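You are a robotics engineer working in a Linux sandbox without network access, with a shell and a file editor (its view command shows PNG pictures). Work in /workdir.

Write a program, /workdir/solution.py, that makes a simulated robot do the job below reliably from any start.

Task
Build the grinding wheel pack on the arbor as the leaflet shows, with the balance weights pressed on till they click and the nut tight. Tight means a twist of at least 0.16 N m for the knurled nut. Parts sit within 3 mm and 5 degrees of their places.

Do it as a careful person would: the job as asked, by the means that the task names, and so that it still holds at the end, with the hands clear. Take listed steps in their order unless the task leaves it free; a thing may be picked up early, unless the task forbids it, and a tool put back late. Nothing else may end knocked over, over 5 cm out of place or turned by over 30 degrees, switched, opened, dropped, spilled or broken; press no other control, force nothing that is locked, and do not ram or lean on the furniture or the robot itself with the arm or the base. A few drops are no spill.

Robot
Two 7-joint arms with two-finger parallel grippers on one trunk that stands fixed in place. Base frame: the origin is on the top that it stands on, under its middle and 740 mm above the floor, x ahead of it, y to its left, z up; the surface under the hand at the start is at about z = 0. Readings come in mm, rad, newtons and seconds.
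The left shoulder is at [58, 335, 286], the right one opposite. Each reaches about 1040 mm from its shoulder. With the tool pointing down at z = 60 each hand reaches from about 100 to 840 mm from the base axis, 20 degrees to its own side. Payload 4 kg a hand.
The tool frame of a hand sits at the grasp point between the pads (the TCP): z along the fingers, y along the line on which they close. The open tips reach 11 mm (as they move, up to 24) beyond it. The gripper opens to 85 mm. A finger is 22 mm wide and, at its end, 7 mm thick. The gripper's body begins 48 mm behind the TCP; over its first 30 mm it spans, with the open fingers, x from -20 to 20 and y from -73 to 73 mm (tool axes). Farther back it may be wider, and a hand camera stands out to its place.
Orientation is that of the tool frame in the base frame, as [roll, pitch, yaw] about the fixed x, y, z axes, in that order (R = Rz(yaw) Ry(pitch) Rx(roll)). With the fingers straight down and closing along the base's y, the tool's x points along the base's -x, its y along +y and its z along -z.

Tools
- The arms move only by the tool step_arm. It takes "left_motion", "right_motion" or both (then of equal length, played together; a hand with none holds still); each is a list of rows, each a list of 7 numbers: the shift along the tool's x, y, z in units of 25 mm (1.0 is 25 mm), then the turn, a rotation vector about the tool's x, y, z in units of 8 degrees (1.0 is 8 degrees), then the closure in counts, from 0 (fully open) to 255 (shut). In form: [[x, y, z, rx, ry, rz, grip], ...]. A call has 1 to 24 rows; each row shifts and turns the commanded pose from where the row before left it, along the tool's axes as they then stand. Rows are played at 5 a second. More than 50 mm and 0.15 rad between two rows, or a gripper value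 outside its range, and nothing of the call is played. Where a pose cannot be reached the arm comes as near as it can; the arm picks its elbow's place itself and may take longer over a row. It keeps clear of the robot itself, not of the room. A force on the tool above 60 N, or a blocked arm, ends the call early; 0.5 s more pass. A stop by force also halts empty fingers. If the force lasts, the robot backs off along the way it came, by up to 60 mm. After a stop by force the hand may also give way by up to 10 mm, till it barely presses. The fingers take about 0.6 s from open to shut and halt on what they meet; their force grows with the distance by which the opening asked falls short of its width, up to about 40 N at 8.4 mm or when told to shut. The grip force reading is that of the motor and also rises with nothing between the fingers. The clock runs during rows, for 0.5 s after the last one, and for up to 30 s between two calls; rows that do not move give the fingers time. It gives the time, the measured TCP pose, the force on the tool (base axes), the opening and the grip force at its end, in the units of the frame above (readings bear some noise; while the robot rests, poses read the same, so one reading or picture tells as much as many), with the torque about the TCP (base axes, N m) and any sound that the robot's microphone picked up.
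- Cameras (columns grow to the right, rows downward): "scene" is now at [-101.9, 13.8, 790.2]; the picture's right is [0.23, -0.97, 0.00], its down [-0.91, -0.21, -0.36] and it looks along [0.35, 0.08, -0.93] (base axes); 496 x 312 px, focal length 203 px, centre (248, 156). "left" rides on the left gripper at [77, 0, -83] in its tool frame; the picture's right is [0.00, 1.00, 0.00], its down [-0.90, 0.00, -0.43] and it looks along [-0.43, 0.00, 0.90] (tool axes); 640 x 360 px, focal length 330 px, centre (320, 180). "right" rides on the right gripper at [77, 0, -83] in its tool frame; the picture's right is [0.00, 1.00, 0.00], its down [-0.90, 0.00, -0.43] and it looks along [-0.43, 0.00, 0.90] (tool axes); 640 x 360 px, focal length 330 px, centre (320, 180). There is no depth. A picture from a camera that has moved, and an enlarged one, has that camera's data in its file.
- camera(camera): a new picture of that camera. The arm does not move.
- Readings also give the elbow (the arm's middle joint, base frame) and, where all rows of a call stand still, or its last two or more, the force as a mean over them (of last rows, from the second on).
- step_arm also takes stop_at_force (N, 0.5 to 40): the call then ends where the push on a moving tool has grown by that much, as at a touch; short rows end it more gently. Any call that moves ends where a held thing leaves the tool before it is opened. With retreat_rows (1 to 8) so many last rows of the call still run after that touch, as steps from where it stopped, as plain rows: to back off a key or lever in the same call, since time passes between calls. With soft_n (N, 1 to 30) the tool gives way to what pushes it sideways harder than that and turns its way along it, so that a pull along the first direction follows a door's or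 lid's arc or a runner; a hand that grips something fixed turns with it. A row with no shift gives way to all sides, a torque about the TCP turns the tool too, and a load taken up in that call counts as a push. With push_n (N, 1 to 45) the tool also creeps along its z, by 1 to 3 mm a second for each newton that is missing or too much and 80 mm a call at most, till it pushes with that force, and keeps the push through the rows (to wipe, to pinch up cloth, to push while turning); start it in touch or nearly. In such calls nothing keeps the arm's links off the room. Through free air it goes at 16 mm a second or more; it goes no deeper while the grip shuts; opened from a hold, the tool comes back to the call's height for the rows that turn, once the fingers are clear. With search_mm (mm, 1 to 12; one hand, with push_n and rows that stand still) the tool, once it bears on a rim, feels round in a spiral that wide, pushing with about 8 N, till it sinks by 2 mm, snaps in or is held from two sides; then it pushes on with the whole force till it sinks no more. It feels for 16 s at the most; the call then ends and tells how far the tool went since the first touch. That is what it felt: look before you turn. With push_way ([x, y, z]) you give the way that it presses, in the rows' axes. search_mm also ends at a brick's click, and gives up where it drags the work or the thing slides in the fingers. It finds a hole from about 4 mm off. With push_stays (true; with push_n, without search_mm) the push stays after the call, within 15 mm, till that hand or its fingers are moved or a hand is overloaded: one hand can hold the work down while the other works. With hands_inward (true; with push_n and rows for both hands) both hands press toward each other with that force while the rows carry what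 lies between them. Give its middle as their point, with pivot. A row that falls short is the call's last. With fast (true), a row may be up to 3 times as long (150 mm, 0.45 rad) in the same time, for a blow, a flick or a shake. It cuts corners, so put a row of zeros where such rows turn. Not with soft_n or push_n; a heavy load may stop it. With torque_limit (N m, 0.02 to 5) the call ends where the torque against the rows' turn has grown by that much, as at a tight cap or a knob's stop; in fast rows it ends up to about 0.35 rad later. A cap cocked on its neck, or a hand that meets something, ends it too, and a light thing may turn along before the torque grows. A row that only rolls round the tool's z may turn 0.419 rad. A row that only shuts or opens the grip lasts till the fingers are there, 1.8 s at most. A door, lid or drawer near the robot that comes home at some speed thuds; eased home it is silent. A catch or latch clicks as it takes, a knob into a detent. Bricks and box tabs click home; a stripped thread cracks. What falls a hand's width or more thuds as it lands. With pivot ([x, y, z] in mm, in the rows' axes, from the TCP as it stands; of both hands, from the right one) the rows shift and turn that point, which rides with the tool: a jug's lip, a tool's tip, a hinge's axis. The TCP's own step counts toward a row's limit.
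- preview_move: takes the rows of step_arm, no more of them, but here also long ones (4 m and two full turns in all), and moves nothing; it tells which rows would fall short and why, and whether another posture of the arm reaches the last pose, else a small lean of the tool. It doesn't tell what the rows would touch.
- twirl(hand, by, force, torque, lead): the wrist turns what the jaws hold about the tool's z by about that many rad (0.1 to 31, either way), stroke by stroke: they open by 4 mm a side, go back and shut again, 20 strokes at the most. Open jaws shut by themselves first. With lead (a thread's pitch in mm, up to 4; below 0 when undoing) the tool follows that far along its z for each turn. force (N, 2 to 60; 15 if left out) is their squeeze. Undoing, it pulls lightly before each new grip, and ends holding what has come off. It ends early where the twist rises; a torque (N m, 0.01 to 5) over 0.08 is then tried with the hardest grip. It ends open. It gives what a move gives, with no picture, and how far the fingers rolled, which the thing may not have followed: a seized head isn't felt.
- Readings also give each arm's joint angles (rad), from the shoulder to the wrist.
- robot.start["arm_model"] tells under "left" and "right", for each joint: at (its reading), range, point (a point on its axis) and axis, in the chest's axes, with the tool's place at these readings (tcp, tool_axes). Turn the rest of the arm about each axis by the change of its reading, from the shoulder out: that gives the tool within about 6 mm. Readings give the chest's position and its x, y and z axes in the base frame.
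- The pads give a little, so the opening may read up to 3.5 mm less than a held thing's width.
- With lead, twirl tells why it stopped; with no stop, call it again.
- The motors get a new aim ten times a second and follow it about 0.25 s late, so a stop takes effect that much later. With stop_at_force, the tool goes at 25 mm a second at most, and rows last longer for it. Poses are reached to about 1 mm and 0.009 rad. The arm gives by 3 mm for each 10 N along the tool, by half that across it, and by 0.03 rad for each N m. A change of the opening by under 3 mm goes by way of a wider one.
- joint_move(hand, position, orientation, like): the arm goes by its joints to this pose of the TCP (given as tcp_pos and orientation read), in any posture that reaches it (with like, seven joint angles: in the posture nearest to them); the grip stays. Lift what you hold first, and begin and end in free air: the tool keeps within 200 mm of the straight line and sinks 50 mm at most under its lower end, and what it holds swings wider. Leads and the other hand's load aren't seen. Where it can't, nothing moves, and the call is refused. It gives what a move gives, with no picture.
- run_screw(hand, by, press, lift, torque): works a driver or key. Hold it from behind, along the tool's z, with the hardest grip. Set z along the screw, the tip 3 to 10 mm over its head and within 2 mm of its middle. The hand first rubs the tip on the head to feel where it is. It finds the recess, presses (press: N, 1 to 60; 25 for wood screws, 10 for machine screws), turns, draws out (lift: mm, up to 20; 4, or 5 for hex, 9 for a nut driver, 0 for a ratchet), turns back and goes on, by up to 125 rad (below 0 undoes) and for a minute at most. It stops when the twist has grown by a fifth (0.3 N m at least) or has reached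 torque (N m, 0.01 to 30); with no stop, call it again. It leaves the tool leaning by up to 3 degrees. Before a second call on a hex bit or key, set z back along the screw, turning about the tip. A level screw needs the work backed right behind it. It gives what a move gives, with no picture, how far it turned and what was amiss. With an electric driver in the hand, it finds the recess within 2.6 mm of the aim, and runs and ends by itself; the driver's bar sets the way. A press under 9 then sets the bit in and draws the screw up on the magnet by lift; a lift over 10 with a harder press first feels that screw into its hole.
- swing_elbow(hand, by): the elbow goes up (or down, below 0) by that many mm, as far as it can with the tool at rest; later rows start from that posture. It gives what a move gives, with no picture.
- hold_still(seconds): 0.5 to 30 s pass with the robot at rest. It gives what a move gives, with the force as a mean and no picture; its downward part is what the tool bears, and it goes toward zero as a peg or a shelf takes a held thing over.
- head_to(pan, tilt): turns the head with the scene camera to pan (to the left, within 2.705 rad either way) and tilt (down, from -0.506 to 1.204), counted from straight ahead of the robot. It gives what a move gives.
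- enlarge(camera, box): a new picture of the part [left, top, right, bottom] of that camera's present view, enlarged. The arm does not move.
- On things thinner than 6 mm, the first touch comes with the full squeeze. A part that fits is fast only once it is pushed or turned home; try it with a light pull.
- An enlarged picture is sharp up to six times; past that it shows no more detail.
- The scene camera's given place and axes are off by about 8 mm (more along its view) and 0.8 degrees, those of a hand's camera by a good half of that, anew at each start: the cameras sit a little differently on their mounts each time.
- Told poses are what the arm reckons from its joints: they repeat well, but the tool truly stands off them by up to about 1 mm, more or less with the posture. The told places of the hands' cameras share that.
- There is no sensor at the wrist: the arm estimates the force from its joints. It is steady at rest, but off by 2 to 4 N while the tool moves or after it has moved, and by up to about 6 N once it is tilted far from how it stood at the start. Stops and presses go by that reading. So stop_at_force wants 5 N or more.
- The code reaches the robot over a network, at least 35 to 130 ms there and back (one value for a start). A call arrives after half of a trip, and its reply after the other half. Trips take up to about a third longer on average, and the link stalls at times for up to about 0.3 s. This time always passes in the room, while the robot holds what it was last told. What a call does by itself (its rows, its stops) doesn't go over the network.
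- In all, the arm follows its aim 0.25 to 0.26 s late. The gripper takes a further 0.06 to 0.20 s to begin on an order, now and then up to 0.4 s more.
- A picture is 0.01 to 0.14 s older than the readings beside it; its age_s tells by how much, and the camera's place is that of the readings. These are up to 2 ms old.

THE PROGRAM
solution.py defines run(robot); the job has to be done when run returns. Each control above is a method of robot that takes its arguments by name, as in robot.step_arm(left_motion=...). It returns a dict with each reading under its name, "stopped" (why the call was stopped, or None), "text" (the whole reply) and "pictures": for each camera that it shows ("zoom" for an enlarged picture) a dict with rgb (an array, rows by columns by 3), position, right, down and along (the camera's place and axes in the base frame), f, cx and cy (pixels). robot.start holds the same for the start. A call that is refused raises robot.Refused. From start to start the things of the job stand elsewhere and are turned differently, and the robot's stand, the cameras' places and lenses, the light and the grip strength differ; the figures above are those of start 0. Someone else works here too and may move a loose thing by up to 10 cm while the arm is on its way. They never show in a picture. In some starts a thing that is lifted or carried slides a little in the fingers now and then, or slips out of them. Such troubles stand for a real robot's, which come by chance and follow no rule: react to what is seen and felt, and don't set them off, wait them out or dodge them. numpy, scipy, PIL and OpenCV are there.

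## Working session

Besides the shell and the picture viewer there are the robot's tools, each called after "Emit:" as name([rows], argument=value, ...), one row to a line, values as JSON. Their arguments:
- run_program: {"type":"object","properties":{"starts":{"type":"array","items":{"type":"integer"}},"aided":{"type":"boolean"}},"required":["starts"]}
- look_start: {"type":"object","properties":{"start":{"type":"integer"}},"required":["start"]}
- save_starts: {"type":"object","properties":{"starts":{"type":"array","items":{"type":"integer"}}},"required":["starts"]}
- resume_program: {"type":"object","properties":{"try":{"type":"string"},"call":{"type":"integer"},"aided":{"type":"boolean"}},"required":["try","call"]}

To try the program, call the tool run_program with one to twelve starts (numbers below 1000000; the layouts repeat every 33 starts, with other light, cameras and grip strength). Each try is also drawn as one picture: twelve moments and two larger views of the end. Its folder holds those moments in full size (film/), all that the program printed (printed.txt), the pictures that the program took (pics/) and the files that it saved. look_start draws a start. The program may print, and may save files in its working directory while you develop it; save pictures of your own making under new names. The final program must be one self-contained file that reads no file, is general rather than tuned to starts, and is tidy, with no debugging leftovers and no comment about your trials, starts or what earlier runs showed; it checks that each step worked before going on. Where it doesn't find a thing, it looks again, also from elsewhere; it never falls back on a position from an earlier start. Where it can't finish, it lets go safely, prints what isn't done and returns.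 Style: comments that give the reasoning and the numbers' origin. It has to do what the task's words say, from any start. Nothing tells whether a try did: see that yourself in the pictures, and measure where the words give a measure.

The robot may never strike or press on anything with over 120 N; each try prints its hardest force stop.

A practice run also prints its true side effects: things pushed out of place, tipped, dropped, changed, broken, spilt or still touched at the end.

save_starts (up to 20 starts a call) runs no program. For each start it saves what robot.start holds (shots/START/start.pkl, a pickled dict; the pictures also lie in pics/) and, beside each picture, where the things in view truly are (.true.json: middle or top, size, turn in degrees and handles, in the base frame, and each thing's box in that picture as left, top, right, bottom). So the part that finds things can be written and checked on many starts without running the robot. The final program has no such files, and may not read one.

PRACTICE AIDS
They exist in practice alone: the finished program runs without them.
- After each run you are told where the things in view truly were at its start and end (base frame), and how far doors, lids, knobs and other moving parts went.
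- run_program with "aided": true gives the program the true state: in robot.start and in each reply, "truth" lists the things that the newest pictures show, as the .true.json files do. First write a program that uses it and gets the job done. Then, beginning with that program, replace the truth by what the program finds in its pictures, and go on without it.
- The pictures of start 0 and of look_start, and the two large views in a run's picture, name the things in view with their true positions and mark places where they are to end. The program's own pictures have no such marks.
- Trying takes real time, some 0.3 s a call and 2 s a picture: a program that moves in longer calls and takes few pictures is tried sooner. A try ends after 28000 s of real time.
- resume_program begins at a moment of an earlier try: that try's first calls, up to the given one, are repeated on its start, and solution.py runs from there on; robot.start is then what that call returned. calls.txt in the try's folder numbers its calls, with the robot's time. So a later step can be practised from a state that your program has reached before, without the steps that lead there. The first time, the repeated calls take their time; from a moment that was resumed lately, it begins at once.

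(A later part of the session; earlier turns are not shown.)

Emit:
run_program(starts=[0])

```text
start 0: the program crashed; ended at 868 s after 930 calls; force stops 0; side effects: none; picture: runs/011_start0/film.png
truly, at the start (base frame, mm): back flange middle [197.0, 364.0, 5.0], turned -98.0 degrees; abrasive wheel middle [227.0, -240.0, 7.0], turned -45.0 degrees; spacer ring middle [300.0, 132.0, 5.0], turned 167.0 degrees; abrasive wheel middle [374.0, -151.0, 7.0], turned 75.0 degrees; spacer ring middle [335.0, -284.0, 5.0], turned -167.0 degrees; abrasive wheel middle [252.0, 37.0, 7.0], turned 21.0 degrees; balance flange middle [126.0, -67.0, 9.0], turned 22.0 degrees; balance weight middle [379.0, -24.0, 7.0], turned 85.0 degrees; knurled nut middle [334.0, 207.0, 15.0], turned -123.0 degrees; leaflet middle [579.0, -46.0, 133.0], turned -87.0 degrees
truly, at the end (base frame, mm): back flange middle [280.0, -80.0, 47.0], turned -83.0 degrees; abrasive wheel middle [280.0, -80.0, 58.0], turned -60.0 degrees; abrasive wheel middle [280.0, -80.0, 80.0], turned 76.0 degrees; abrasive wheel middle [280.0, -80.0, 102.0], turned -6.0 degrees; balance flange middle [280.0, -80.0, 117.0], turned -89.0 degrees; balance weight middle [256.0, -109.0, 18.0], turned -23.0 degrees; balance weight middle [292.0, -100.0, 139.0], turned -120.0 degrees; knurled nut middle [334.0, 207.0, 15.0], turned -123.0 degrees; leaflet middle [579.0, -46.0, 133.0], turned -87.0 degrees
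0 joint_move l  [243.2, -204.6, 111.5] F[1.2, 0.1, 0.1] gap 25.9/0.0  dq 0.00
  #871 819.8 step_arm l  [243.6, -204.6, 111.8] F[1.1, 0.4, 0.1] gap 25.9/0.0  
   fit116 sup 0.00 at [ 248.06 -192.31    0.08] moved [ 4.62 12.49  0.08] turned [ 0.  0. -0.]
   fit117 sup 0.00 at [ 248.33 -192.08   -0.11] moved [ 0.28  0.23 -0.11] turned [-0. -0.  0.]
  #874 825.8 joint_move l  [265.7, -183.1, 271.3] F[1.7, 2.0, -1.4] gap 25.9/0.1  dq 0.05
  #885 831.9 joint_move l  [459.4, 45.9, 432.4] F[0.5, 0.2, -0.3] gap 25.9/0.0  dq 0.01
  #886 834.8 joint_move l  [434.1, 330.4, 579.5] F[1.4, 1.0, -0.4] gap 25.9/0.1  dq 0.15
  #897 840.2 joint_move l  [488.1, 21.4, 368.9] F[0.3, 1.4, 0.1] gap 25.9/0.0  dq 0.03
  #898 842.4 joint_move l  [242.2, -203.5, 111.3] F[2.4, 1.3, 2.0] gap 25.9/0.1  dq 0.00
  #899 843.1 step_arm l  [242.3, -203.5, 111.6] F[2.3, 0.8, 1.1] gap 25.9/0.0  
   fit118 sup 0.00 at [ 245.06 -191.96   -0.03] moved [ 2.62 11.85 -0.03] turned [ 0. -0. -0.]
   fit119 sup 0.00 at [ 245.03 -191.64    0.2 ] moved [-0.04  0.31  0.2 ] turned [ 0. -0. -0.]
  #902 849.2 joint_move l  [264.1, -181.7, 271.4] F[1.8, 2.3, -1.3] gap 25.9/0.2  dq 0.06
  #913 855.3 joint_move l  [458.6, 46.7, 432.5] F[-0.1, 0.7, 0.1] gap 25.9/0.1  dq 0.01
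  #914 858.2 joint_move l  [434.8, 330.1, 579.8] F[1.1, -0.5, 0.9] gap 25.9/0.1  dq 0.11
  #925 863.8 joint_move l  [488.5, 20.8, 368.5] F[1.1, 1.7, 0.7] gap 25.9/0.2  dq 0.03
  #926 866.0 joint_move l  [241.2, -205.0, 111.7] F[1.2, 0.0, 0.7] gap 25.9/0.1  dq 0.02
  #927 866.8 step_arm l  [241.2, -204.9, 111.6] F[1.4, 0.5, 1.0] gap 25.9/0.1  
   fit120 sup 0.00 at [ 245.7  -192.98   -0.04] moved [ 4.25 11.82 -0.04] turned [-0.  0. -0.]
   fit121 sup 0.00 at [ 245.86 -193.19   -0.04] moved [ 0.16 -0.22 -0.04] turned [-0.  0.  0.]
Trying again: the balance weight could not be picked up.
  #930 868.2 step_arm l  [241.2, -205.0, 111.7] F[1.4, 0.7, 0.8] gap 40.1/0.0  
Traceback (most recent call last):
  File "solution.py", line 1436, in run
    Job(robot).build()
    ~~~~~~~~~~~~~~~~^^
  File "solution.py", line 1428, in build
    self.attempt(self.put_weight, pin)
    ~~~~~~~~~~~~^^^^^^^^^^^^^^^^^^^^^^
  File "solution.py", line 1416, in attempt
    raise GiveUp("a step failed six times")
<run_path>.GiveUp: a step failed six times
```

```bash
cd /workdir; grep -n "" runs/011_start0/printed.txt | sed -n '/cream wheel$/,$p' | cut -c1-230 | head -110
```

```text
115:cream wheel
116:  #132 153.4 joint_move r  [255.7, 35.2, 105.1] F[-0.1, 0.7, -1.7] gap 50.4/0.1  dq 0.04
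117:  #133 154.5 step_arm r  [255.8, 35.0, 105.0] F[-0.1, -1.2, -0.7] gap 72.5/0.0  
118:   fit040 sup 0.90 at [253.02  35.57   0.89] moved [0.36 0.21 0.89] turned [0.01 0.02 0.  ]
119:  #136 156.0 step_arm r  [252.6, 35.2, 46.8] F[0.2, -1.0, -0.3] gap 72.5/0.1  
120:  #137 157.6 step_arm r {'stop_at_force': 8} [253.4, 35.4, 20.9] F[0.4, -0.6, -0.8] gap 72.5/0.0  
121:   fit041 sup 0.92 at [252.91  35.55   0.78] moved [-0.1  -0.02  0.78] turned [ 0.05 -0.02 -0.  ]
122:  #139 159.2 step_arm r  [253.1, 35.9, 20.9] F[0.6, -1.0, -0.2] gap 57.6/39.1  
123:  #140 160.5 step_arm r  [252.5, 35.9, 91.0] F[-0.2, 0.4, -0.9] gap 57.6/39.3  
124:   fit042 sup 0.91 at [252.5   35.46  70.97] moved [ 0.19 -0.09  0.87] turned [-0.15 -0.16 -0.  ]
125:  #142 162.5 joint_move r  [226.3, -83.1, 183.4] F[0.2, -0.6, -1.0] gap 57.6/39.3  dq 0.04
126:  #143 163.8 joint_move r  [242.0, -120.4, 166.2] F[-0.2, 0.2, -1.6] gap 57.6/39.0  dq 0.02
127:   fit043 sup 0.92 at [ 241.62 -120.79  146.09] moved [-0.07 -0.03 -0.08] turned [ 0.05  0.09 -0.  ]
128:   fit044 sup 0.83 at [280.33 -81.2    1.11] moved [0.34 0.06 1.11] turned [ 0.01 -0.04 -0.12]
129:  #146 165.2 step_arm r  [279.7, -80.0, 159.6] F[-0.1, 0.4, -1.3] gap 57.6/39.3  
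130:   fit045 sup 0.90 at [279.37 -80.51 139.48] moved [-0.03 -0.   -0.02] turned [ 0.01  0.01 -0.  ]
131:  #148 166.2 step_arm r  [280.8, -81.1, 157.4] F[0.3, 1.0, -1.9] gap 57.6/38.9  
132:   fit046 sup 0.93 at [280.52 -81.55 137.29] moved [0.01 0.01 0.01] turned [ 0.   -0.02 -0.  ]
133:  #150 169.0 step_arm r {'stop_at_force': 10} [280.5, -80.7, 115.6] F[-0.2, 0.5, 1.0] gap 57.6/39.0 {'stopped': 'stopped in row 3 (right hand): the force on the tool changed by as muc'} 
134:  #151 170.0 step_arm r  [280.5, -80.7, 115.6] F[-0.1, 0.7, -0.5] gap 72.7/0.1  
135:  #152 171.3 step_arm r  [280.8, -81.5, 182.6] F[-0.1, -0.7, -0.1] gap 72.7/0.2  
136:balance flange
137:  #153 176.6 joint_move r  [248.5, -42.8, 141.6] F[0.2, -0.1, 0.8] gap 72.7/0.1  dq 0.01
138:  #154 180.6 joint_move r  [162.7, -47.0, 97.4] F[-0.2, -0.3, 0.4] gap 72.7/0.0  dq 0.05
139:  #155 181.3 step_arm r  [162.6, -47.1, 97.3] F[0.3, -0.1, 0.0] gap 72.7/0.0  
140:   fit047 sup 0.98 at [126.42 -68.04  -0.25] moved [-0.09 -0.34 -0.25] turned [ 0.   -0.01 -0.  ]
141:  #158 183.0 step_arm r  [129.2, -66.2, 47.3] F[0.6, -0.3, 0.9] gap 72.7/0.1  
142:  #159 184.5 step_arm r {'stop_at_force': 8} [129.3, -67.1, 22.6] F[1.4, -0.3, 0.1] gap 72.7/0.1  
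143:   fit048 sup 0.96 at [127.02 -67.61  -0.14] moved [ 0.6   0.44 -0.14] turned [-0.01  0.01 -0.  ]
144:  #161 185.7 step_arm r  [129.2, -67.3, 23.0] F[1.1, 0.0, -0.2] gap 57.6/30.9  
145:  #162 187.1 step_arm r  [129.4, -67.0, 93.3] F[1.5, -0.8, -1.8] gap 57.6/31.2  
146:   fit049 sup 0.94 at [127.53 -68.02  69.98] moved [ 0.31 -0.71 -0.32] turned [-0.01  0.11 -0.38]
147:  #164 190.7 joint_move r  [238.4, -121.4, 183.0] F[0.5, -0.9, -1.9] gap 57.6/31.1  dq 0.04
148:  #165 192.3 joint_move r  [288.6, -138.0, 169.5] F[0.3, -0.7, -0.8] gap 57.6/31.4  dq 0.04
149:   fit050 sup 0.92 at [ 288.31 -135.79  146.25] moved [-0.   -0.02  0.06] turned [0.21 0.11 0.01]
150:   fit051 sup 0.81 at [280.36 -80.84   0.76] moved [0.03 0.36 0.76] turned [ 0.13 -0.03 -0.06]
151:  #168 193.9 step_arm r  [279.9, -83.5, 162.8] F[0.0, -0.2, -1.6] gap 57.6/32.0  
152:   fit052 sup 0.92 at [279.73 -81.31 139.55] moved [0.   0.03 0.01] turned [ 0.04 -0.05  0.01]
153:  #170 196.3 step_arm r {'stop_at_force': 10} [280.0, -83.6, 131.1] F[0.9, -0.4, 1.3] gap 57.6/31.0 {'stopped': 'stopped in row 2 (right hand): the force on the tool changed by as muc'} 
154:  #171 197.3 step_arm r  [279.9, -83.6, 131.0] F[0.5, -0.4, -0.7] gap 72.7/0.2  
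155:  #172 198.4 step_arm r  [279.3, -83.2, 185.6] F[0.7, 0.4, -0.7] gap 72.7/0.0  
156:weight
157:  #173 202.2 joint_move r  [339.6, -362.1, 111.6] F[-0.6, -0.4, -0.2] gap 72.7/0.1  dq 0.02
158:  #174 203.3 step_arm r  [339.6, -361.7, 111.5] F[0.1, 0.6, -0.5] gap 25.7/0.1  
159:   fit053 sup 0.99 at [ 339.33 -361.06   -0.91] moved [-0.16 -0.01 -0.91] turned [ 0.02 -0.03  0.  ]
160:  #177 204.8 step_arm r  [339.3, -361.1, 54.6] F[0.3, 0.9, 0.7] gap 25.7/0.1  
161:  #178 206.4 step_arm r {'stop_at_force': 8} [339.4, -361.0, 26.7] F[0.3, 0.1, -0.4] gap 25.7/0.0  
162:   fit054 sup 0.96 at [ 339.24 -361.18   -0.24] moved [-0.09 -0.12 -0.24] turned [ 0.02 -0.03  0.  ]
163:  #180 207.7 step_arm r  [339.5, -361.0, 26.6] F[0.0, -0.5, -0.1] gap 12.0/30.9  
164:  #181 209.0 step_arm r  [339.6, -360.8, 97.1] F[0.0, 0.3, -1.0] gap 12.0/30.1  
165:   fit055 sup 0.80 at [ 339.31 -361.07   69.93] moved [-0.03 -0.09 -0.57] turned [ 0.54 -1.14  0.  ]
166:  #183 211.8 joint_move r  [306.9, -127.6, 173.5] F[0.2, -0.7, -1.0] gap 12.0/30.1  dq 0.03
167:   fit056 sup 0.83 at [ 307.32 -128.11  146.73] moved [-0.16  0.19  0.39] turned [ 0.15  0.5  -0.  ]
168:   fit057 sup 0.86 at [279.8  -80.96   0.06] moved [-0.56 -0.12  0.06] turned [0.03 0.11 0.42]
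169:  #186 213.2 step_arm r  [291.5, -100.4, 166.4] F[-0.5, -0.3, -0.7] gap 12.0/30.2  
170:   fit058 sup 0.91 at [ 291.99 -100.96  139.39] moved [ 0.11 -0.25 -0.24] turned [ 0.13  0.43 -0.  ]
171:  #188 215.1 step_arm r {'stop_at_force': 6} [291.8, -100.9, 144.5] F[0.8, -0.5, 0.2] gap 12.0/30.4 {'stopped': 'stopped in row 2 (right hand): the force on the tool changed by as muc', 'heard': 'snap'} 
172:   press 6 [ 0.64 -0.56 -0.51] 
173:heard: snap
174:stopped in row 2 (right hand): the force on the tool changed by as much as was asked; the commanded pose now lies on the row's line, as far along as the tool got
175:  #189 216.1 step_arm r {'stop_at_force': 10} [291.7, -101.1, 144.1] F[0.1, 0.1, -2.2] gap 12.0/31.2 {'stopped': 'stopped in row 1 (right hand): the force on the tool changed by as muc'} 
176:   press 10 [ 0.55 -0.78 -0.91] 
177:stopped in row 1 (right hand): the force on the tool changed by as much as was asked; the commanded pose now lies on the row's line, as far along as the tool got
178:  #190 217.3 step_arm r {'stop_at_force': 15} [291.8, -101.1, 142.4] F[1.2, -1.0, 0.6] gap 12.0/30.0 {'stopped': 'stopped in row 1 (right hand): the force on the tool changed by as muc'} 
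179:   press 15 [ 0.65 -0.78 -2.61] 
180:stopped in row 1 (right hand): the force on the tool changed by as much as was asked; the commanded pose now lies on the row's line, as far along as the tool got
181:  #191 218.6 step_arm r {'stop_at_force': 22} [291.8, -101.1, 142.3] F[-1.0, -0.8, 1.2] gap 12.0/30.2 {'stopped': 'stopped in row 1 (right hand): the force on the tool changed by as muc'} 
182:   press 22 [ 0.65 -0.78 -2.71] 
183:stopped in row 1 (right hand): the force on the tool changed by as much as was asked; the commanded pose now lies on the row's line, as far along as the tool got
184:  #192 219.6 step_arm r {'stop_at_force': 30} [292.2, -101.0, 141.8] F[-1.8, -5.9, 26.1] gap 12.0/30.3  
185:   press 30 [ 1.08 -0.63 -3.21] 
186:  #193 220.6 step_arm r {'stop_at_force': 40} [292.4, -101.2, 141.3] F[-5.8, -11.6, 52.5] gap 12.0/30.4  
187:   press 40 [ 1.14 -0.69 -3.72] 
188:   fit059 sup 0.77 at [ 293.03 -102.14  115.97] moved [ 0.25 -0.56  1.68] turned [ 0.47 -1.22  0.  ]
189:   after [ 1.39 -1.26 -2.03]
190:  #195 222.7 step_arm r  [292.0, -101.2, 142.0] F[0.1, -0.6, -1.3] gap 25.9/0.1  
191:  #196 223.9 step_arm r  [291.2, -100.6, 165.6] F[0.5, 0.2, -2.2] gap 25.9/0.0  
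192:Trying again: the right hand did not get where it was sent.
193:  #197 224.8 step_arm r  [291.5, -100.2, 165.6] F[0.6, 0.2, -0.7] gap 40.1/0.1  
194:  #198 225.8 step_arm r  [291.6, -100.4, 182.2] F[0.3, -0.4, -1.1] gap 40.1/0.0  
195:  #199 228.1 joint_move r  [362.0, -66.0, 161.9] F[0.0, -0.7, -1.0] gap 40.1/0.1  dq 0.01
196:  #200 229.8 joint_move r  [379.0, -25.8, 111.3] F[0.3, 0.4, 0.3] gap 40.1/0.1  dq 0.01
197:  #201 230.8 step_arm r  [378.8, -25.7, 111.5] F[0.5, 1.5, -0.5] gap 25.9/0.2  
198:   fit060 sup 0.97 at [379.18 -26.09  -0.8 ] moved [-0.01  0.09 -0.8 ] turned [ 0.03 -0.03  0.  ]
199:  #204 232.2 step_arm r  [379.6, -26.0, 54.7] F[0.2, -0.8, 0.4] gap 25.9/0.1  
200:  #205 233.8 step_arm r {'stop_at_force': 8} [379.0, -26.7, 26.8] F[-0.1, 0.9, -0.1] gap 25.9/0.1  
201:   fit061 sup 0.99 at [379.53 -26.27  -0.05] moved [ 0.35 -0.18 -0.05] turned [ 0.02 -0.02 -0.  ]
202:  #207 234.9 step_arm r  [379.0, -26.7, 26.9] F[-0.2, 0.2, 0.2] gap 12.0/35.7  
203:  #208 236.2 step_arm r  [378.9, -26.6, 97.3] F[0.3, 0.6, -0.6] gap 12.0/35.7  
204:   fit062 sup 0.86 at [378.97 -26.34  70.11] moved [-0.51 -0.21 -0.29] turned [-0.11 -0.41 -0.  ]
205:  #210 240.8 joint_move r  [339.0, -57.5, 159.5] F[0.5, -0.1, -1.6] gap 12.0/35.7  dq 0.02
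206:  #211 244.4 joint_move r  [268.7, -78.7, 172.6] F[0.7, 0.3, -0.7] gap 12.0/35.3  dq 0.02
207:   fit063 sup 0.85 at [268.81 -78.75 145.48] moved [ 0.06 -0.13  0.07] turned [ 0.05 -0.57  0.  ]
208:   fit064 sup 0.84 at [279.78 -80.94  -0.15] moved [-0.02  0.02 -0.15] turned [-0.25 -0.01  0.45]
209:  #214 245.7 step_arm r  [291.1, -99.8, 168.3] F[0.5, -0.7, -0.7] gap 12.0/35.5  
210:   fit065 sup 0.79 at [291.21 -99.77 140.95] moved [-0.02  0.1  -0.24] turned [ 0.1  -0.48  0.  ]
211:  #216 247.1 step_arm r {'stop_at_force': 6} [290.8, -100.1, 159.0] F[0.4, 0.0, 0.7] gap 12.0/35.4 {'stopped': 'stopped in row 1 (right hand): the force on the tool changed by as muc'} 
212:   press 6 [-0.49  0.16 13.65] 
213:stopped in row 1 (right hand): the force on the tool changed by as much as was asked; the commanded pose now lies on the row's line, as far along as the tool got
214:  #217 248.2 step_arm r {'stop_at_force': 10} [291.2, -100.1, 158.8] F[-0.4, -0.4, -1.6] gap 12.0/35.4 {'stopped': 'stopped in row 1 (right hand): the force on the tool changed by as muc'} 
215:   press 10 [-0.08  0.21 13.45] 
216:stopped in row 1 (right hand): the force on the tool changed by as much as was asked; the commanded pose now lies on the row's line, as far along as the tool got
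217:  #218 249.3 step_arm r {'stop_at_force': 15} [291.7, -100.4, 158.0] F[0.5, -0.9, 0.0] gap 12.0/36.3 {'stopped': 'stopped in row 1 (right hand): the force on the tool changed by as muc'} 
218:   press 15 [ 0.39 -0.12 12.65] 
219:stopped in row 1 (right hand): the force on the tool changed by as much as was asked; the commanded pose now lies on the row's line, as far along as the tool got
220:  #219 250.7 step_arm r {'stop_at_force': 22} [292.2, -99.8, 154.6] F[-0.3, -1.6, 3.6] gap 12.0/34.7 {'stopped': 'stopped in row 2 (right hand): the force on the tool changed by as muc'} 
221:   press 22 [0.81 0.55 9.25] 
222:stopped in row 2 (right hand): the force on the tool changed by as much as was asked; the commanded pose now lies on the row's line, as far along as the tool got
223:  #220 252.2 step_arm r {'stop_at_force': 30} [292.0, -99.8, 152.8] F[-0.5, 0.3, -0.6] gap 12.0/35.9 {'stopped': 'stopped in row 2 (right hand): the force on the tool changed by as muc'} 
224:   press 30 [0.74 0.53 7.45] 
```

View /workdir/runs/011_start0/film.png

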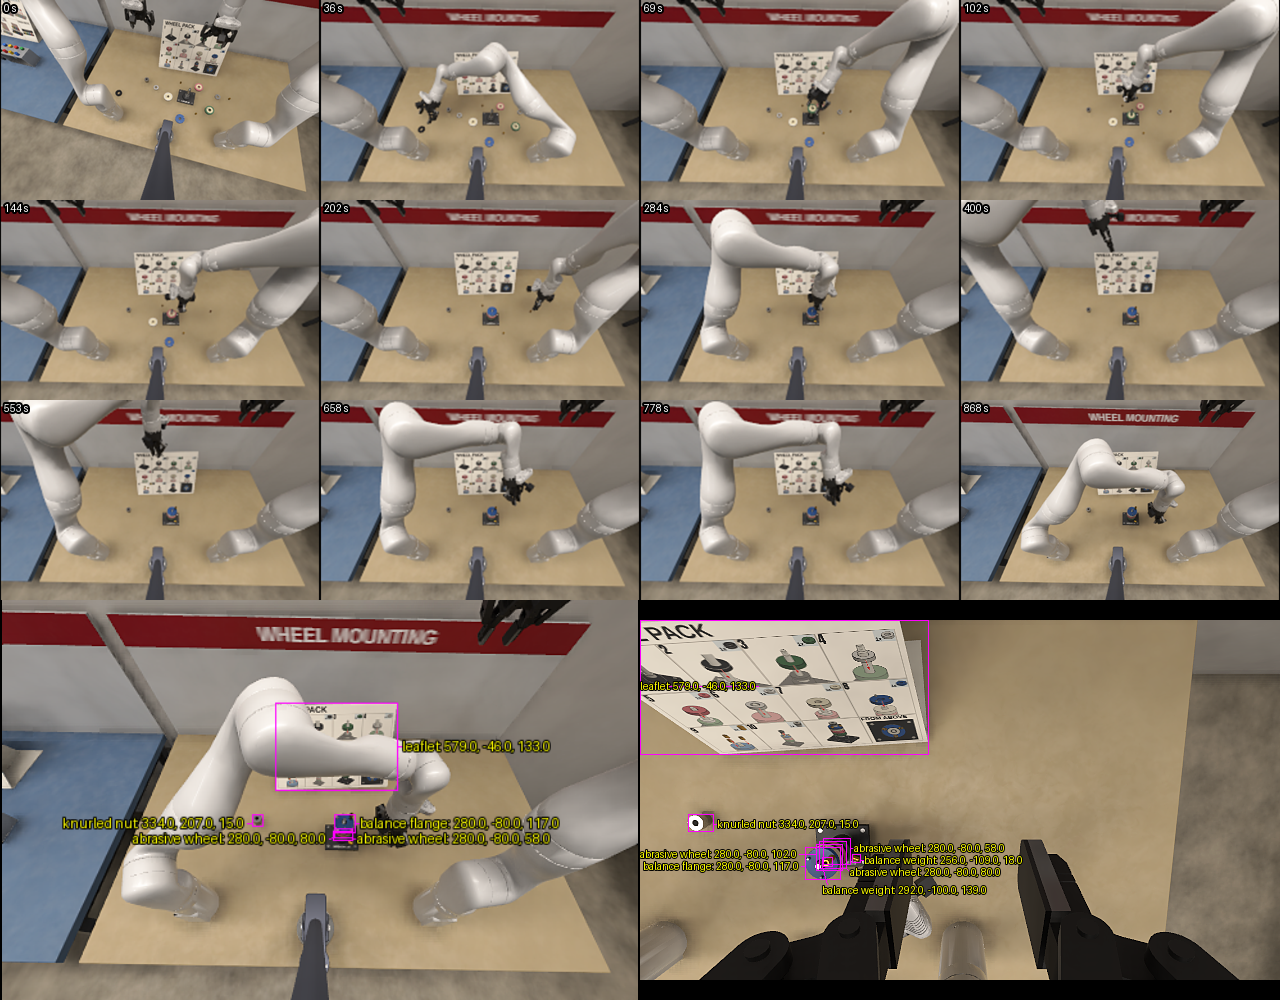

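```bash
cd /workdir && ls dev runs && cat dev/mk.sh && wc -l dev/p*.py && cat dev/p1_geom.py dev/p2_room.py
```

```text
dev:
arbors.json
cal0r.npy
e1.py
e2.py
e3.py
e4.py
e5.py
lib0.py
mk.sh
mont.py
p1_geom.py
p2_room.py
p3_see.py
p4_find.py
p5_plan.py
p6_hand.py
p7_job.py
p9_debug.py
t10.py
t11.py
t12.py
t13.py
t14.py
t15.py
t16.py
t17.py
t18.py
t19.py
t2.py
t20.py
t3.py
t4.py
t5.py
t6.py
t7.py
t8.py
t9.py
tl.py
vis0.py
x1.py

runs:
003_start0
004_start0
005_start0
006_start0
007_start6
008_start1
008_start5
009_start1
009_start10
009_start13
009_start14
009_start15
009_start20
009_start25
009_start4
009_start5
009_start8
010_start0
011_start0
#!/bin/bash
# mk.sh last-part [nodebug]
cd /workdir/dev
cat p1_geom.py p2_room.py p3_see.py p4_find.py p5_plan.py p6_hand.py $1 > ../solution.py
[ -z "$2" ] && cat p9_debug.py >> ../solution.py
python3 -m pyflakes ../solution.py 2>/dev/null; python3 -c "import ast;ast.parse(open('/workdir/solution.py').read())"
  264 dev/p1_geom.py
   97 dev/p2_room.py
  210 dev/p3_see.py
  169 dev/p4_find.py
  135 dev/p5_plan.py
  141 dev/p6_hand.py
  420 dev/p7_job.py
   31 dev/p9_debug.py
 1467 total
"""Builds the grinding wheel pack on the arbor as its leaflet shows.

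Both arms are parked and the head camera maps the table.  Each part is then fetched by
the arm and grasp that a clearance model likes best, measured in the fingers, lined up
with its place in the same picture, lowered by touch and checked.

Lengths are in mm, angles in rad, forces in N; places are in the base frame unless
a name says "tool".
"""
from dataclasses import dataclass, field
from functools import partial
from itertools import product

import cv2
import numpy as np
from scipy import ndimage, optimize
from scipy.spatial.transform import Rotation

UP = np.array([0.0, 0.0, 1.0])
DEG = np.pi / 180
SIDES = ("left", "right")


class Trouble(Exception):
    """A step went wrong in a way that another attempt may mend."""


class GiveUp(Exception):
    """The job can't be taken any further."""


# ---------------------------------------------------------------------------------------
# The things of the job.  Sizes are measured in enlarged hand camera pictures.
# ---------------------------------------------------------------------------------------

@dataclass(frozen=True)
class Kind:
    """A turned shape; z counts from its foot."""
    name: str
    radius: float
    height: float
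    edges: tuple        # (radius, z) of the circles that show as edges
    solids: tuple       # (inner radius, outer radius, z from, z to), to tell what hides what
    grip_z: float = 1.5     # the fingertips end this far above the foot
    support: float = 0.5    # the least share of its edges that a fit has to find

    def __repr__(self):
        return self.name


def disc(name, radius, height, label=()):
    """A flat ring with a 16.5 mm bore, chamfered by 0.8 mm inside and 0.45 mm outside."""
    edges = ((radius - 0.45, height), (radius, height - 0.6), (radius, 0.5),
             (9.05, height), (8.25, height - 0.8), (8.25, 0.8))
    return Kind(name, radius, height, edges + tuple((r, height) for r in label),
                ((8.25, radius, 0.0, height),))


BACK = disc("back flange", 22.0, 9.0)
SPACER = disc("spacer ring", 18.0, 9.0)
GREEN = disc("green wheel", 29.0, 13.0, label=(20.05,))
PINK = disc("pink wheel", 29.0, 13.0, label=(20.05,))
CREAM = disc("cream wheel", 29.0, 13.0, label=(20.05,))
BLUE = disc("balance flange", 29.1, 10.0)
WEIGHT = Kind("balance weight", 6.0, 14.0,
              ((5.6, 14.0), (6.0, 13.5), (6.0, 0.5), (3.45, 14.0), (2.7, 13.2)),
              ((2.7, 6.0, 0.0, 14.0),), grip_z=3.0)
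NUT = Kind("knurled nut", 16.0, 30.0,
           ((15.4, 30.0), (15.8, 29.3), (7.1, 30.0), (6.35, 29.0), (12.0, 0.5)),
           ((6.35, 12.0, 0.0, 15.0), (6.35, 15.6, 15.0, 30.0)), grip_z=17.0, support=0.3)

# Steps 2 to 8 of the leaflet, from the bottom up; step 9 is the weights, step 10 the nut.
STACK = (BACK, GREEN, SPACER, PINK, SPACER, CREAM, BLUE)

PLATE = (90.0, 110.0, 12.0)             # x points to its lettered long side
COLLAR_Z, TIP_Z = 42.0, 132.0
ARBOR = Kind("arbor", 26.0, TIP_Z,
             ((5.0, TIP_Z), (8.0, 115.7), (13.7, COLLAR_Z), (14.0, 32.0), (26.0, 25.0), (26.0, 12.0)),
             ((0.0, 26.0, 12.0, 26.0), (0.0, 14.0, 28.0, COLLAR_Z),
              (0.0, 8.0, COLLAR_Z, 115.7), (0.0, 5.6, 115.7, TIP_Z - 1.0)))
SCREW = Kind("plate screw", 4.3, 2.0, ((4.3, 1.0),), ((0.0, 4.3, 0.0, 1.5),))
SCREWS = np.array([(x, y, PLATE[2]) for x in (-34, 34) for y in (-44, 44)])
PIN = Kind("pin", 2.5, 8.0, ((1.7, 8.0), (2.5, 7.2)), ((0.0, 2.5, 0.0, 8.0),))
PIN_CIRCLE = 23.0                       # the three pins stand 120 degrees apart on this radius
LEAFLET = (420.0, 193.0, 265.0)         # width, depth and height of the tent-shaped card


@dataclass(eq=False)
class Thing:
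    """A loose part and the place of its foot's middle."""
    kind: Kind
    at: np.ndarray
    doubt: float = 12.0                 # how far that may be off
    spin: float = 0.0                   # the balance flange only: heading of one of its pins

    def overlaps(self, other, margin):
        return np.linalg.norm((self.at - other.at)[:2]) < self.reach + other.reach + margin

    def pieces(self):
        """Its shape as (kind, offset from the foot) pieces."""
        pins = [(PIN, PIN_CIRCLE * level(self.spin + n * 120 * DEG) + BLUE.height * UP) for n in range(3)]
        return [(self.kind, np.zeros(3))] + (pins if self.kind is BLUE else [])

    @property
    def reach(self):
        return self.kind.radius

    @property
    def top(self):
        return self.kind.height


@dataclass
class World:
    arbor: np.ndarray = None            # foot of the arbor's axis
    doubt: float = 30.0                 # how far that may be off
    front: float = 0.0                  # heading of the plate's lettered long side
    leaflet: tuple = None               # x, y and the heading from its face to its back
    loose: list = field(default_factory=list)
    built: list = field(default_factory=list)   # discs on the arbor, from the bottom up
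    pin_angle: float = None             # heading of pin 0, once the balance flange is on
    weighted: list = field(default_factory=list)    # numbers of the pins that bear a weight

    @property
    def stack_top(self):
        return COLLAR_Z + sum(kind.height for kind in self.built)

    def leaflet_distance(self, points):
        """The card's face leans back by 30 degrees; all behind it counts as card."""
        x, y, heading = self.leaflet
        width, depth, height = LEAFLET
        behind, beside, z = np.moveaxis((points - (x, y, 0)) @ about(2, heading), -1, 0)
        face = z * np.sin(30 * DEG) - (behind + depth / 2) * np.cos(30 * DEG)
        return np.hypot((abs(beside) - width / 2).clip(0), np.maximum(face, z - height).clip(0))

    def pin(self, number):
        """The foot of a pin, from the arbor's foot."""
        return PIN_CIRCLE * level(self.pin_angle + number * 120 * DEG) + self.stack_top * UP

    def pack(self):
        """The arbor and what is on it, as (kind, offset from the arbor's foot) pieces."""
        feet = COLLAR_Z + np.cumsum([0] + [kind.height for kind in self.built])
        pieces = [(ARBOR, np.zeros(3))] + [(SCREW, about(2, self.front) @ screw) for screw in SCREWS]
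        pieces += [(kind, z * UP) for kind, z in zip(self.built, feet)]
        if BLUE in self.built:
            pieces += [(WEIGHT if n in self.weighted else PIN, self.pin(n)) for n in range(3)]
        return pieces


# ---------------------------------------------------------------------------------------
# Geometry
# ---------------------------------------------------------------------------------------

def unit(v):
    return v / np.linalg.norm(v, axis=-1, keepdims=True)


def wrap(angle, period=2 * np.pi):
    return (angle + period / 2) % period - period / 2


def level(heading):
    """The level unit vector(s) of that heading."""
    return np.stack([np.cos(heading), np.sin(heading), np.zeros_like(heading)], -1)


def turn(vector):
    return Rotation.from_rotvec(vector).as_matrix()


def about(axis, angle):
    """Turn matrices about the y (1) or z (2) axis, for an array of angles."""
    i, j = (axis + 1) % 3, (axis + 2) % 3
    m = np.zeros(np.shape(angle) + (3, 3))
    m[..., axis, axis] = 1
    m[..., i, i] = m[..., j, j] = np.cos(angle)
    m[..., j, i] = np.sin(angle)
    m[..., i, j] = -np.sin(angle)
    return m


def tool_axes(heading, tilt):
    """Fingers down but leaning by tilt toward heading, closing level, the camera on top."""
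    return about(2, heading) @ about(1, -np.asarray(tilt)) @ np.diag([1.0, -1.0, -1.0])


def tip_reach(gap):
    """How far the fingertips stand beyond the TCP.

    The pads ride on 57 mm links, which gives the data sheet's 11 mm open and 24 mm shut.
    """
    return np.sqrt(57.15 ** 2 - (gap / 2 - 5.8) ** 2) - 33.5


def split_zyz(m):
    """Both sets of z-y-z angles of the turn matrices m, stacked on a new first axis."""
    first = np.arctan2(m[..., 1, 2], m[..., 0, 2])
    second = np.arccos(np.clip(m[..., 2, 2], -1, 1))
    third = np.arctan2(m[..., 2, 1], -m[..., 2, 0])
    return wrap(np.stack([np.stack([first, second, third], -1),
                          np.stack([first + np.pi, -second, third + np.pi], -1)]))


class Arm:
    """The arm as shoulder, elbow and wrist; leaving out its side offsets costs some 7 mm."""

    def __init__(self, model, chest):
        # Undo the present joint angles: the arm then points straight up.
        rot, shift, axes, points = np.eye(3), np.array(chest, float), [], []
        for axis, point, angle in zip(model["axis"], model["point"], model["at"]):
            axes.append(rot @ axis)
            points.append(rot @ point + shift)
            back = turn(-angle * unit(np.array(axis)))
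            shift = shift + rot @ (point - back @ point)
            rot = rot @ back
        self.sign = np.sign([axis[2 - i % 2] for i, axis in enumerate(axes)])
        self.shoulder = np.array([*points[0][:2], points[1][2]])
        self.upper = points[3][2] - points[1][2]
        self.fore = points[5][2] - points[3][2]
        self.hand = (rot @ model["tcp"] + shift)[2] - points[5][2]
        self.mount = np.round(rot @ np.array(model["tool_axes"]).T)
        self.low, self.high = np.array(model["range"]).T

    def frames(self, joints):
        """The frame behind each joint, for an array of postures."""
        angles, rot, frames = np.asarray(joints) * self.sign, np.eye(3), []
        for i in range(7):
            rot = rot @ about(2 - i % 2, angles[..., i])
            frames.append(rot)
        return frames

    def forward(self, joints):
        """Elbow, wrist, TCP and tool axes, for an array of postures."""
        frames = self.frames(joints)
        elbow = self.shoulder + self.upper * frames[1][..., 2]
        wrist = elbow + self.fore * frames[3][..., 2]
        return elbow, wrist, wrist + self.hand * frames[6][..., 2], frames[6] @ self.mount

    def span(self, tcp, axes):
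        """Distance from shoulder to wrist for these tool poses."""
        return np.linalg.norm(tcp - self.hand * axes[..., 2] - self.shoulder, axis=-1)

    def inverse(self, tcp, axes, swivel):
        """The four postures (first axis) for tool poses with the elbow swivelled from up."""
        reach = tcp - self.hand * axes[..., 2] - self.shoulder
        span = np.linalg.norm(reach, axis=-1, keepdims=True)
        way = reach / span
        span = np.clip(span, abs(self.upper - self.fore) + 1, self.upper + self.fore - 0.1)
        top = unit(UP - way * way[..., 2:])
        out = (np.cos(swivel)[..., None] * top + np.sin(swivel)[..., None] * np.cross(way, top))
        along = (span ** 2 + self.upper ** 2 - self.fore ** 2) / (2 * span)
        elbow = way * along + out * np.sqrt(self.upper ** 2 - along ** 2)
        upper, fore = unit(elbow), unit(way * span - elbow)
        hinge = unit(np.cross(upper, fore))
        bend = np.arccos(np.clip((upper * fore).sum(-1), -1, 1))
        frame = np.stack([np.cross(hinge, upper), hinge, upper], -1)
        first = split_zyz(frame)
        last = split_zyz(np.swapaxes(frame @ about(1, bend), -1, -2) @ axes @ self.mount.T)
        return np.stack([np.concatenate([a, bend[..., None], b], -1)
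                         for a in first for b in last]) * self.sign

    def slack(self, joints):
        """The least room that a roll or pitch joint has left; span() covers the elbow."""
        return np.delete(np.minimum(joints - self.low, self.high - joints), 3, -1).min(-1)


# ---------------------------------------------------------------------------------------
# Clearance: the robot keeps clear of itself but not of the room, so the room is modelled
# ---------------------------------------------------------------------------------------

# Gripper and wrist as balls (x, y, z, radius; tool frame), sized from the data sheet and
# from what one hand's camera shows of the other hand.
HAND_BALLS = np.array(
    [(x, y, -61, 13) for x in (-8, 8) for y in (-20, 0, 20)]                    # palm
    + [(0, y, -82, 21) for y in (-54, -35, 35, 54)]                             # knuckles
    + [(0, 0, -105, 42), (-42, 0, -104, 30), (55, 0, -115, 24), (82, 0, -103, 29)]  # body, camera
    + [(52, y, -146, 38) for y in (-22, 22)]
    + [(0, 0, z, 54) for z in (-150, -195, -240, -280)], float)
LINK_RADIUS = 70.0      # the links are 45 to 50 mm; the rest covers the elbow's own wandering


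def finger_balls(gap):
    tip, half = tip_reach(gap), gap / 2
    one = ([(x, half + 3.6, tip - z, 4.5) for x in (-7, 0, 7) for z in (4, 11)]
           + [(x, half + 8, tip - z, 9) for x in (-4, 4) for z in (20, 32)]
           + [(0, half + 16, tip - 48, 16), (0, half / 2 + 36, -55, 18)]
           + [(x, half / 2 + 9, -48, 9) for x in (-11, 11)])
    return np.array(one + [(x, -y, z, r) for x, y, z, r in one], float)


def rod_distance(points, a, b):
    along = b - a
    share = ((points - a) * along).sum(-1, keepdims=True) / (along * along).sum(-1, keepdims=True)
    return np.linalg.norm(points - a - np.clip(share, 0, 1) * along, axis=-1)


class Room:
    """All that one arm must not touch.

    Things that end below floor are left out, as is the thing to be grasped: fingertips
    are meant to come within a millimetre or two of those.
    """

    def __init__(self, world, hand, floor=0.0, but=None, idle_joints=None):
        self.world, self.arm = world, hand.arm
        # Upright cylinders (x, y, radius, top): trunk, arm bases, arbor, pack and loose parts.
        posts = [(0, 0, 85, 135)] + [(*h.arm.shoulder[:2], 62, 340) for h in (hand, hand.other)]
        for kind, offset in world.pack():
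            x, y, z = world.arbor + offset
            posts += [(x, y, outer + world.doubt, z + top) for _, outer, _, top in kind.solids]
        posts += [(*t.at[:2], t.reach + t.doubt, t.top)
                  for t in world.loose if t is not but]
        self.posts = np.array([p for p in posts if p[3] > floor + 1], float)
        self.floor = floor
        # The bench stands against a wall, a good 150 mm behind the leaflet and clear of the arms.
        self.to_wall = -level(world.front)
        self.wall = max(self.to_wall[:2] @ world.leaflet[:2] + 150,
                        *(self.to_wall @ h.arm.shoulder + 115 for h in (hand, hand.other)))
        elbow, wrist, tcp, _ = hand.other.arm.forward(hand.other.home if idle_joints is None else idle_joints)
        self.rods = [(np.array([0, 0, 140.0]), np.array([-100, 0, 790.0]), 55),    # the neck
                     (hand.other.arm.shoulder, elbow, 55), (elbow, wrist, 55), (wrist, tcp, 100)]

    def distance(self, points):
        """Distance from points (..., 3) to the nearest obstacle but the table."""
        nearest = np.minimum(self.world.leaflet_distance(points) - 12,     # the doubt about its place
                             self.wall - points @ self.to_wall)
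        for a, b, radius in self.rods:
            nearest = np.minimum(nearest, rod_distance(points, a, b) - radius)
        low = points[..., 2] < 450
        spots, posts = points[low], np.full(low.sum(), np.inf)
        for x, y, radius, top in self.posts:
            out, over = np.hypot(spots[:, 0] - x, spots[:, 1] - y) - radius, spots[:, 2] - top
            posts = np.minimum(posts, np.hypot(np.maximum(out, 0), np.maximum(over, 0)))
        if self.floor < PLATE[2]:
            spots = abs((spots - self.world.arbor) @ about(2, self.world.front))
            outside = np.maximum(spots - (PLATE[0] / 2, PLATE[1] / 2, PLATE[2] + 2), 0)
            posts = np.minimum(posts, np.linalg.norm(outside, axis=-1))
        nearest[low] = np.minimum(nearest[low], posts)
        return nearest

    def hand_clearance(self, tcp, axes, extra):
        """Clearance of the hand with extra balls (fingers, load), for arrays of poses."""
        balls = np.vstack([HAND_BALLS, extra])
        points = tcp[..., None, :] + balls[:, :3] @ np.swapaxes(axes, -1, -2)
        table = (points[..., 2] - balls[:, 3])[..., :len(HAND_BALLS)]
        return np.minimum((self.distance(points) - balls[:, 3]).min(-1), table.min(-1))

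    def arm_clearance(self, joints):
        """Clearance of upper arm and forearm, and of the hand from its own upper arm."""
        elbow, wrist, tcp, axes = self.arm.forward(joints)
        shoulder = self.arm.shoulder
        points = np.stack([shoulder + (elbow - shoulder) * s for s in (0.5, 0.75, 1.0)]
                          + [elbow + (wrist - elbow) * s for s in (0.25, 0.5, 0.75, 1.0)], -2)
        links = np.minimum(self.distance(points), points[..., 2] - 60).min(-1) - LINK_RADIUS
        hand = tcp[..., None, :] + HAND_BALLS[:, :3] @ np.swapaxes(axes, -1, -2)
        own = rod_distance(hand, shoulder, elbow[..., None, :]) - HAND_BALLS[:, 3] - 60
        return np.minimum(links, own.min(-1))

    def clearance(self, joints, extra):
        _, _, tcp, axes = self.arm.forward(joints)
        return np.minimum(self.hand_clearance(tcp, axes, extra), self.arm_clearance(joints))
```

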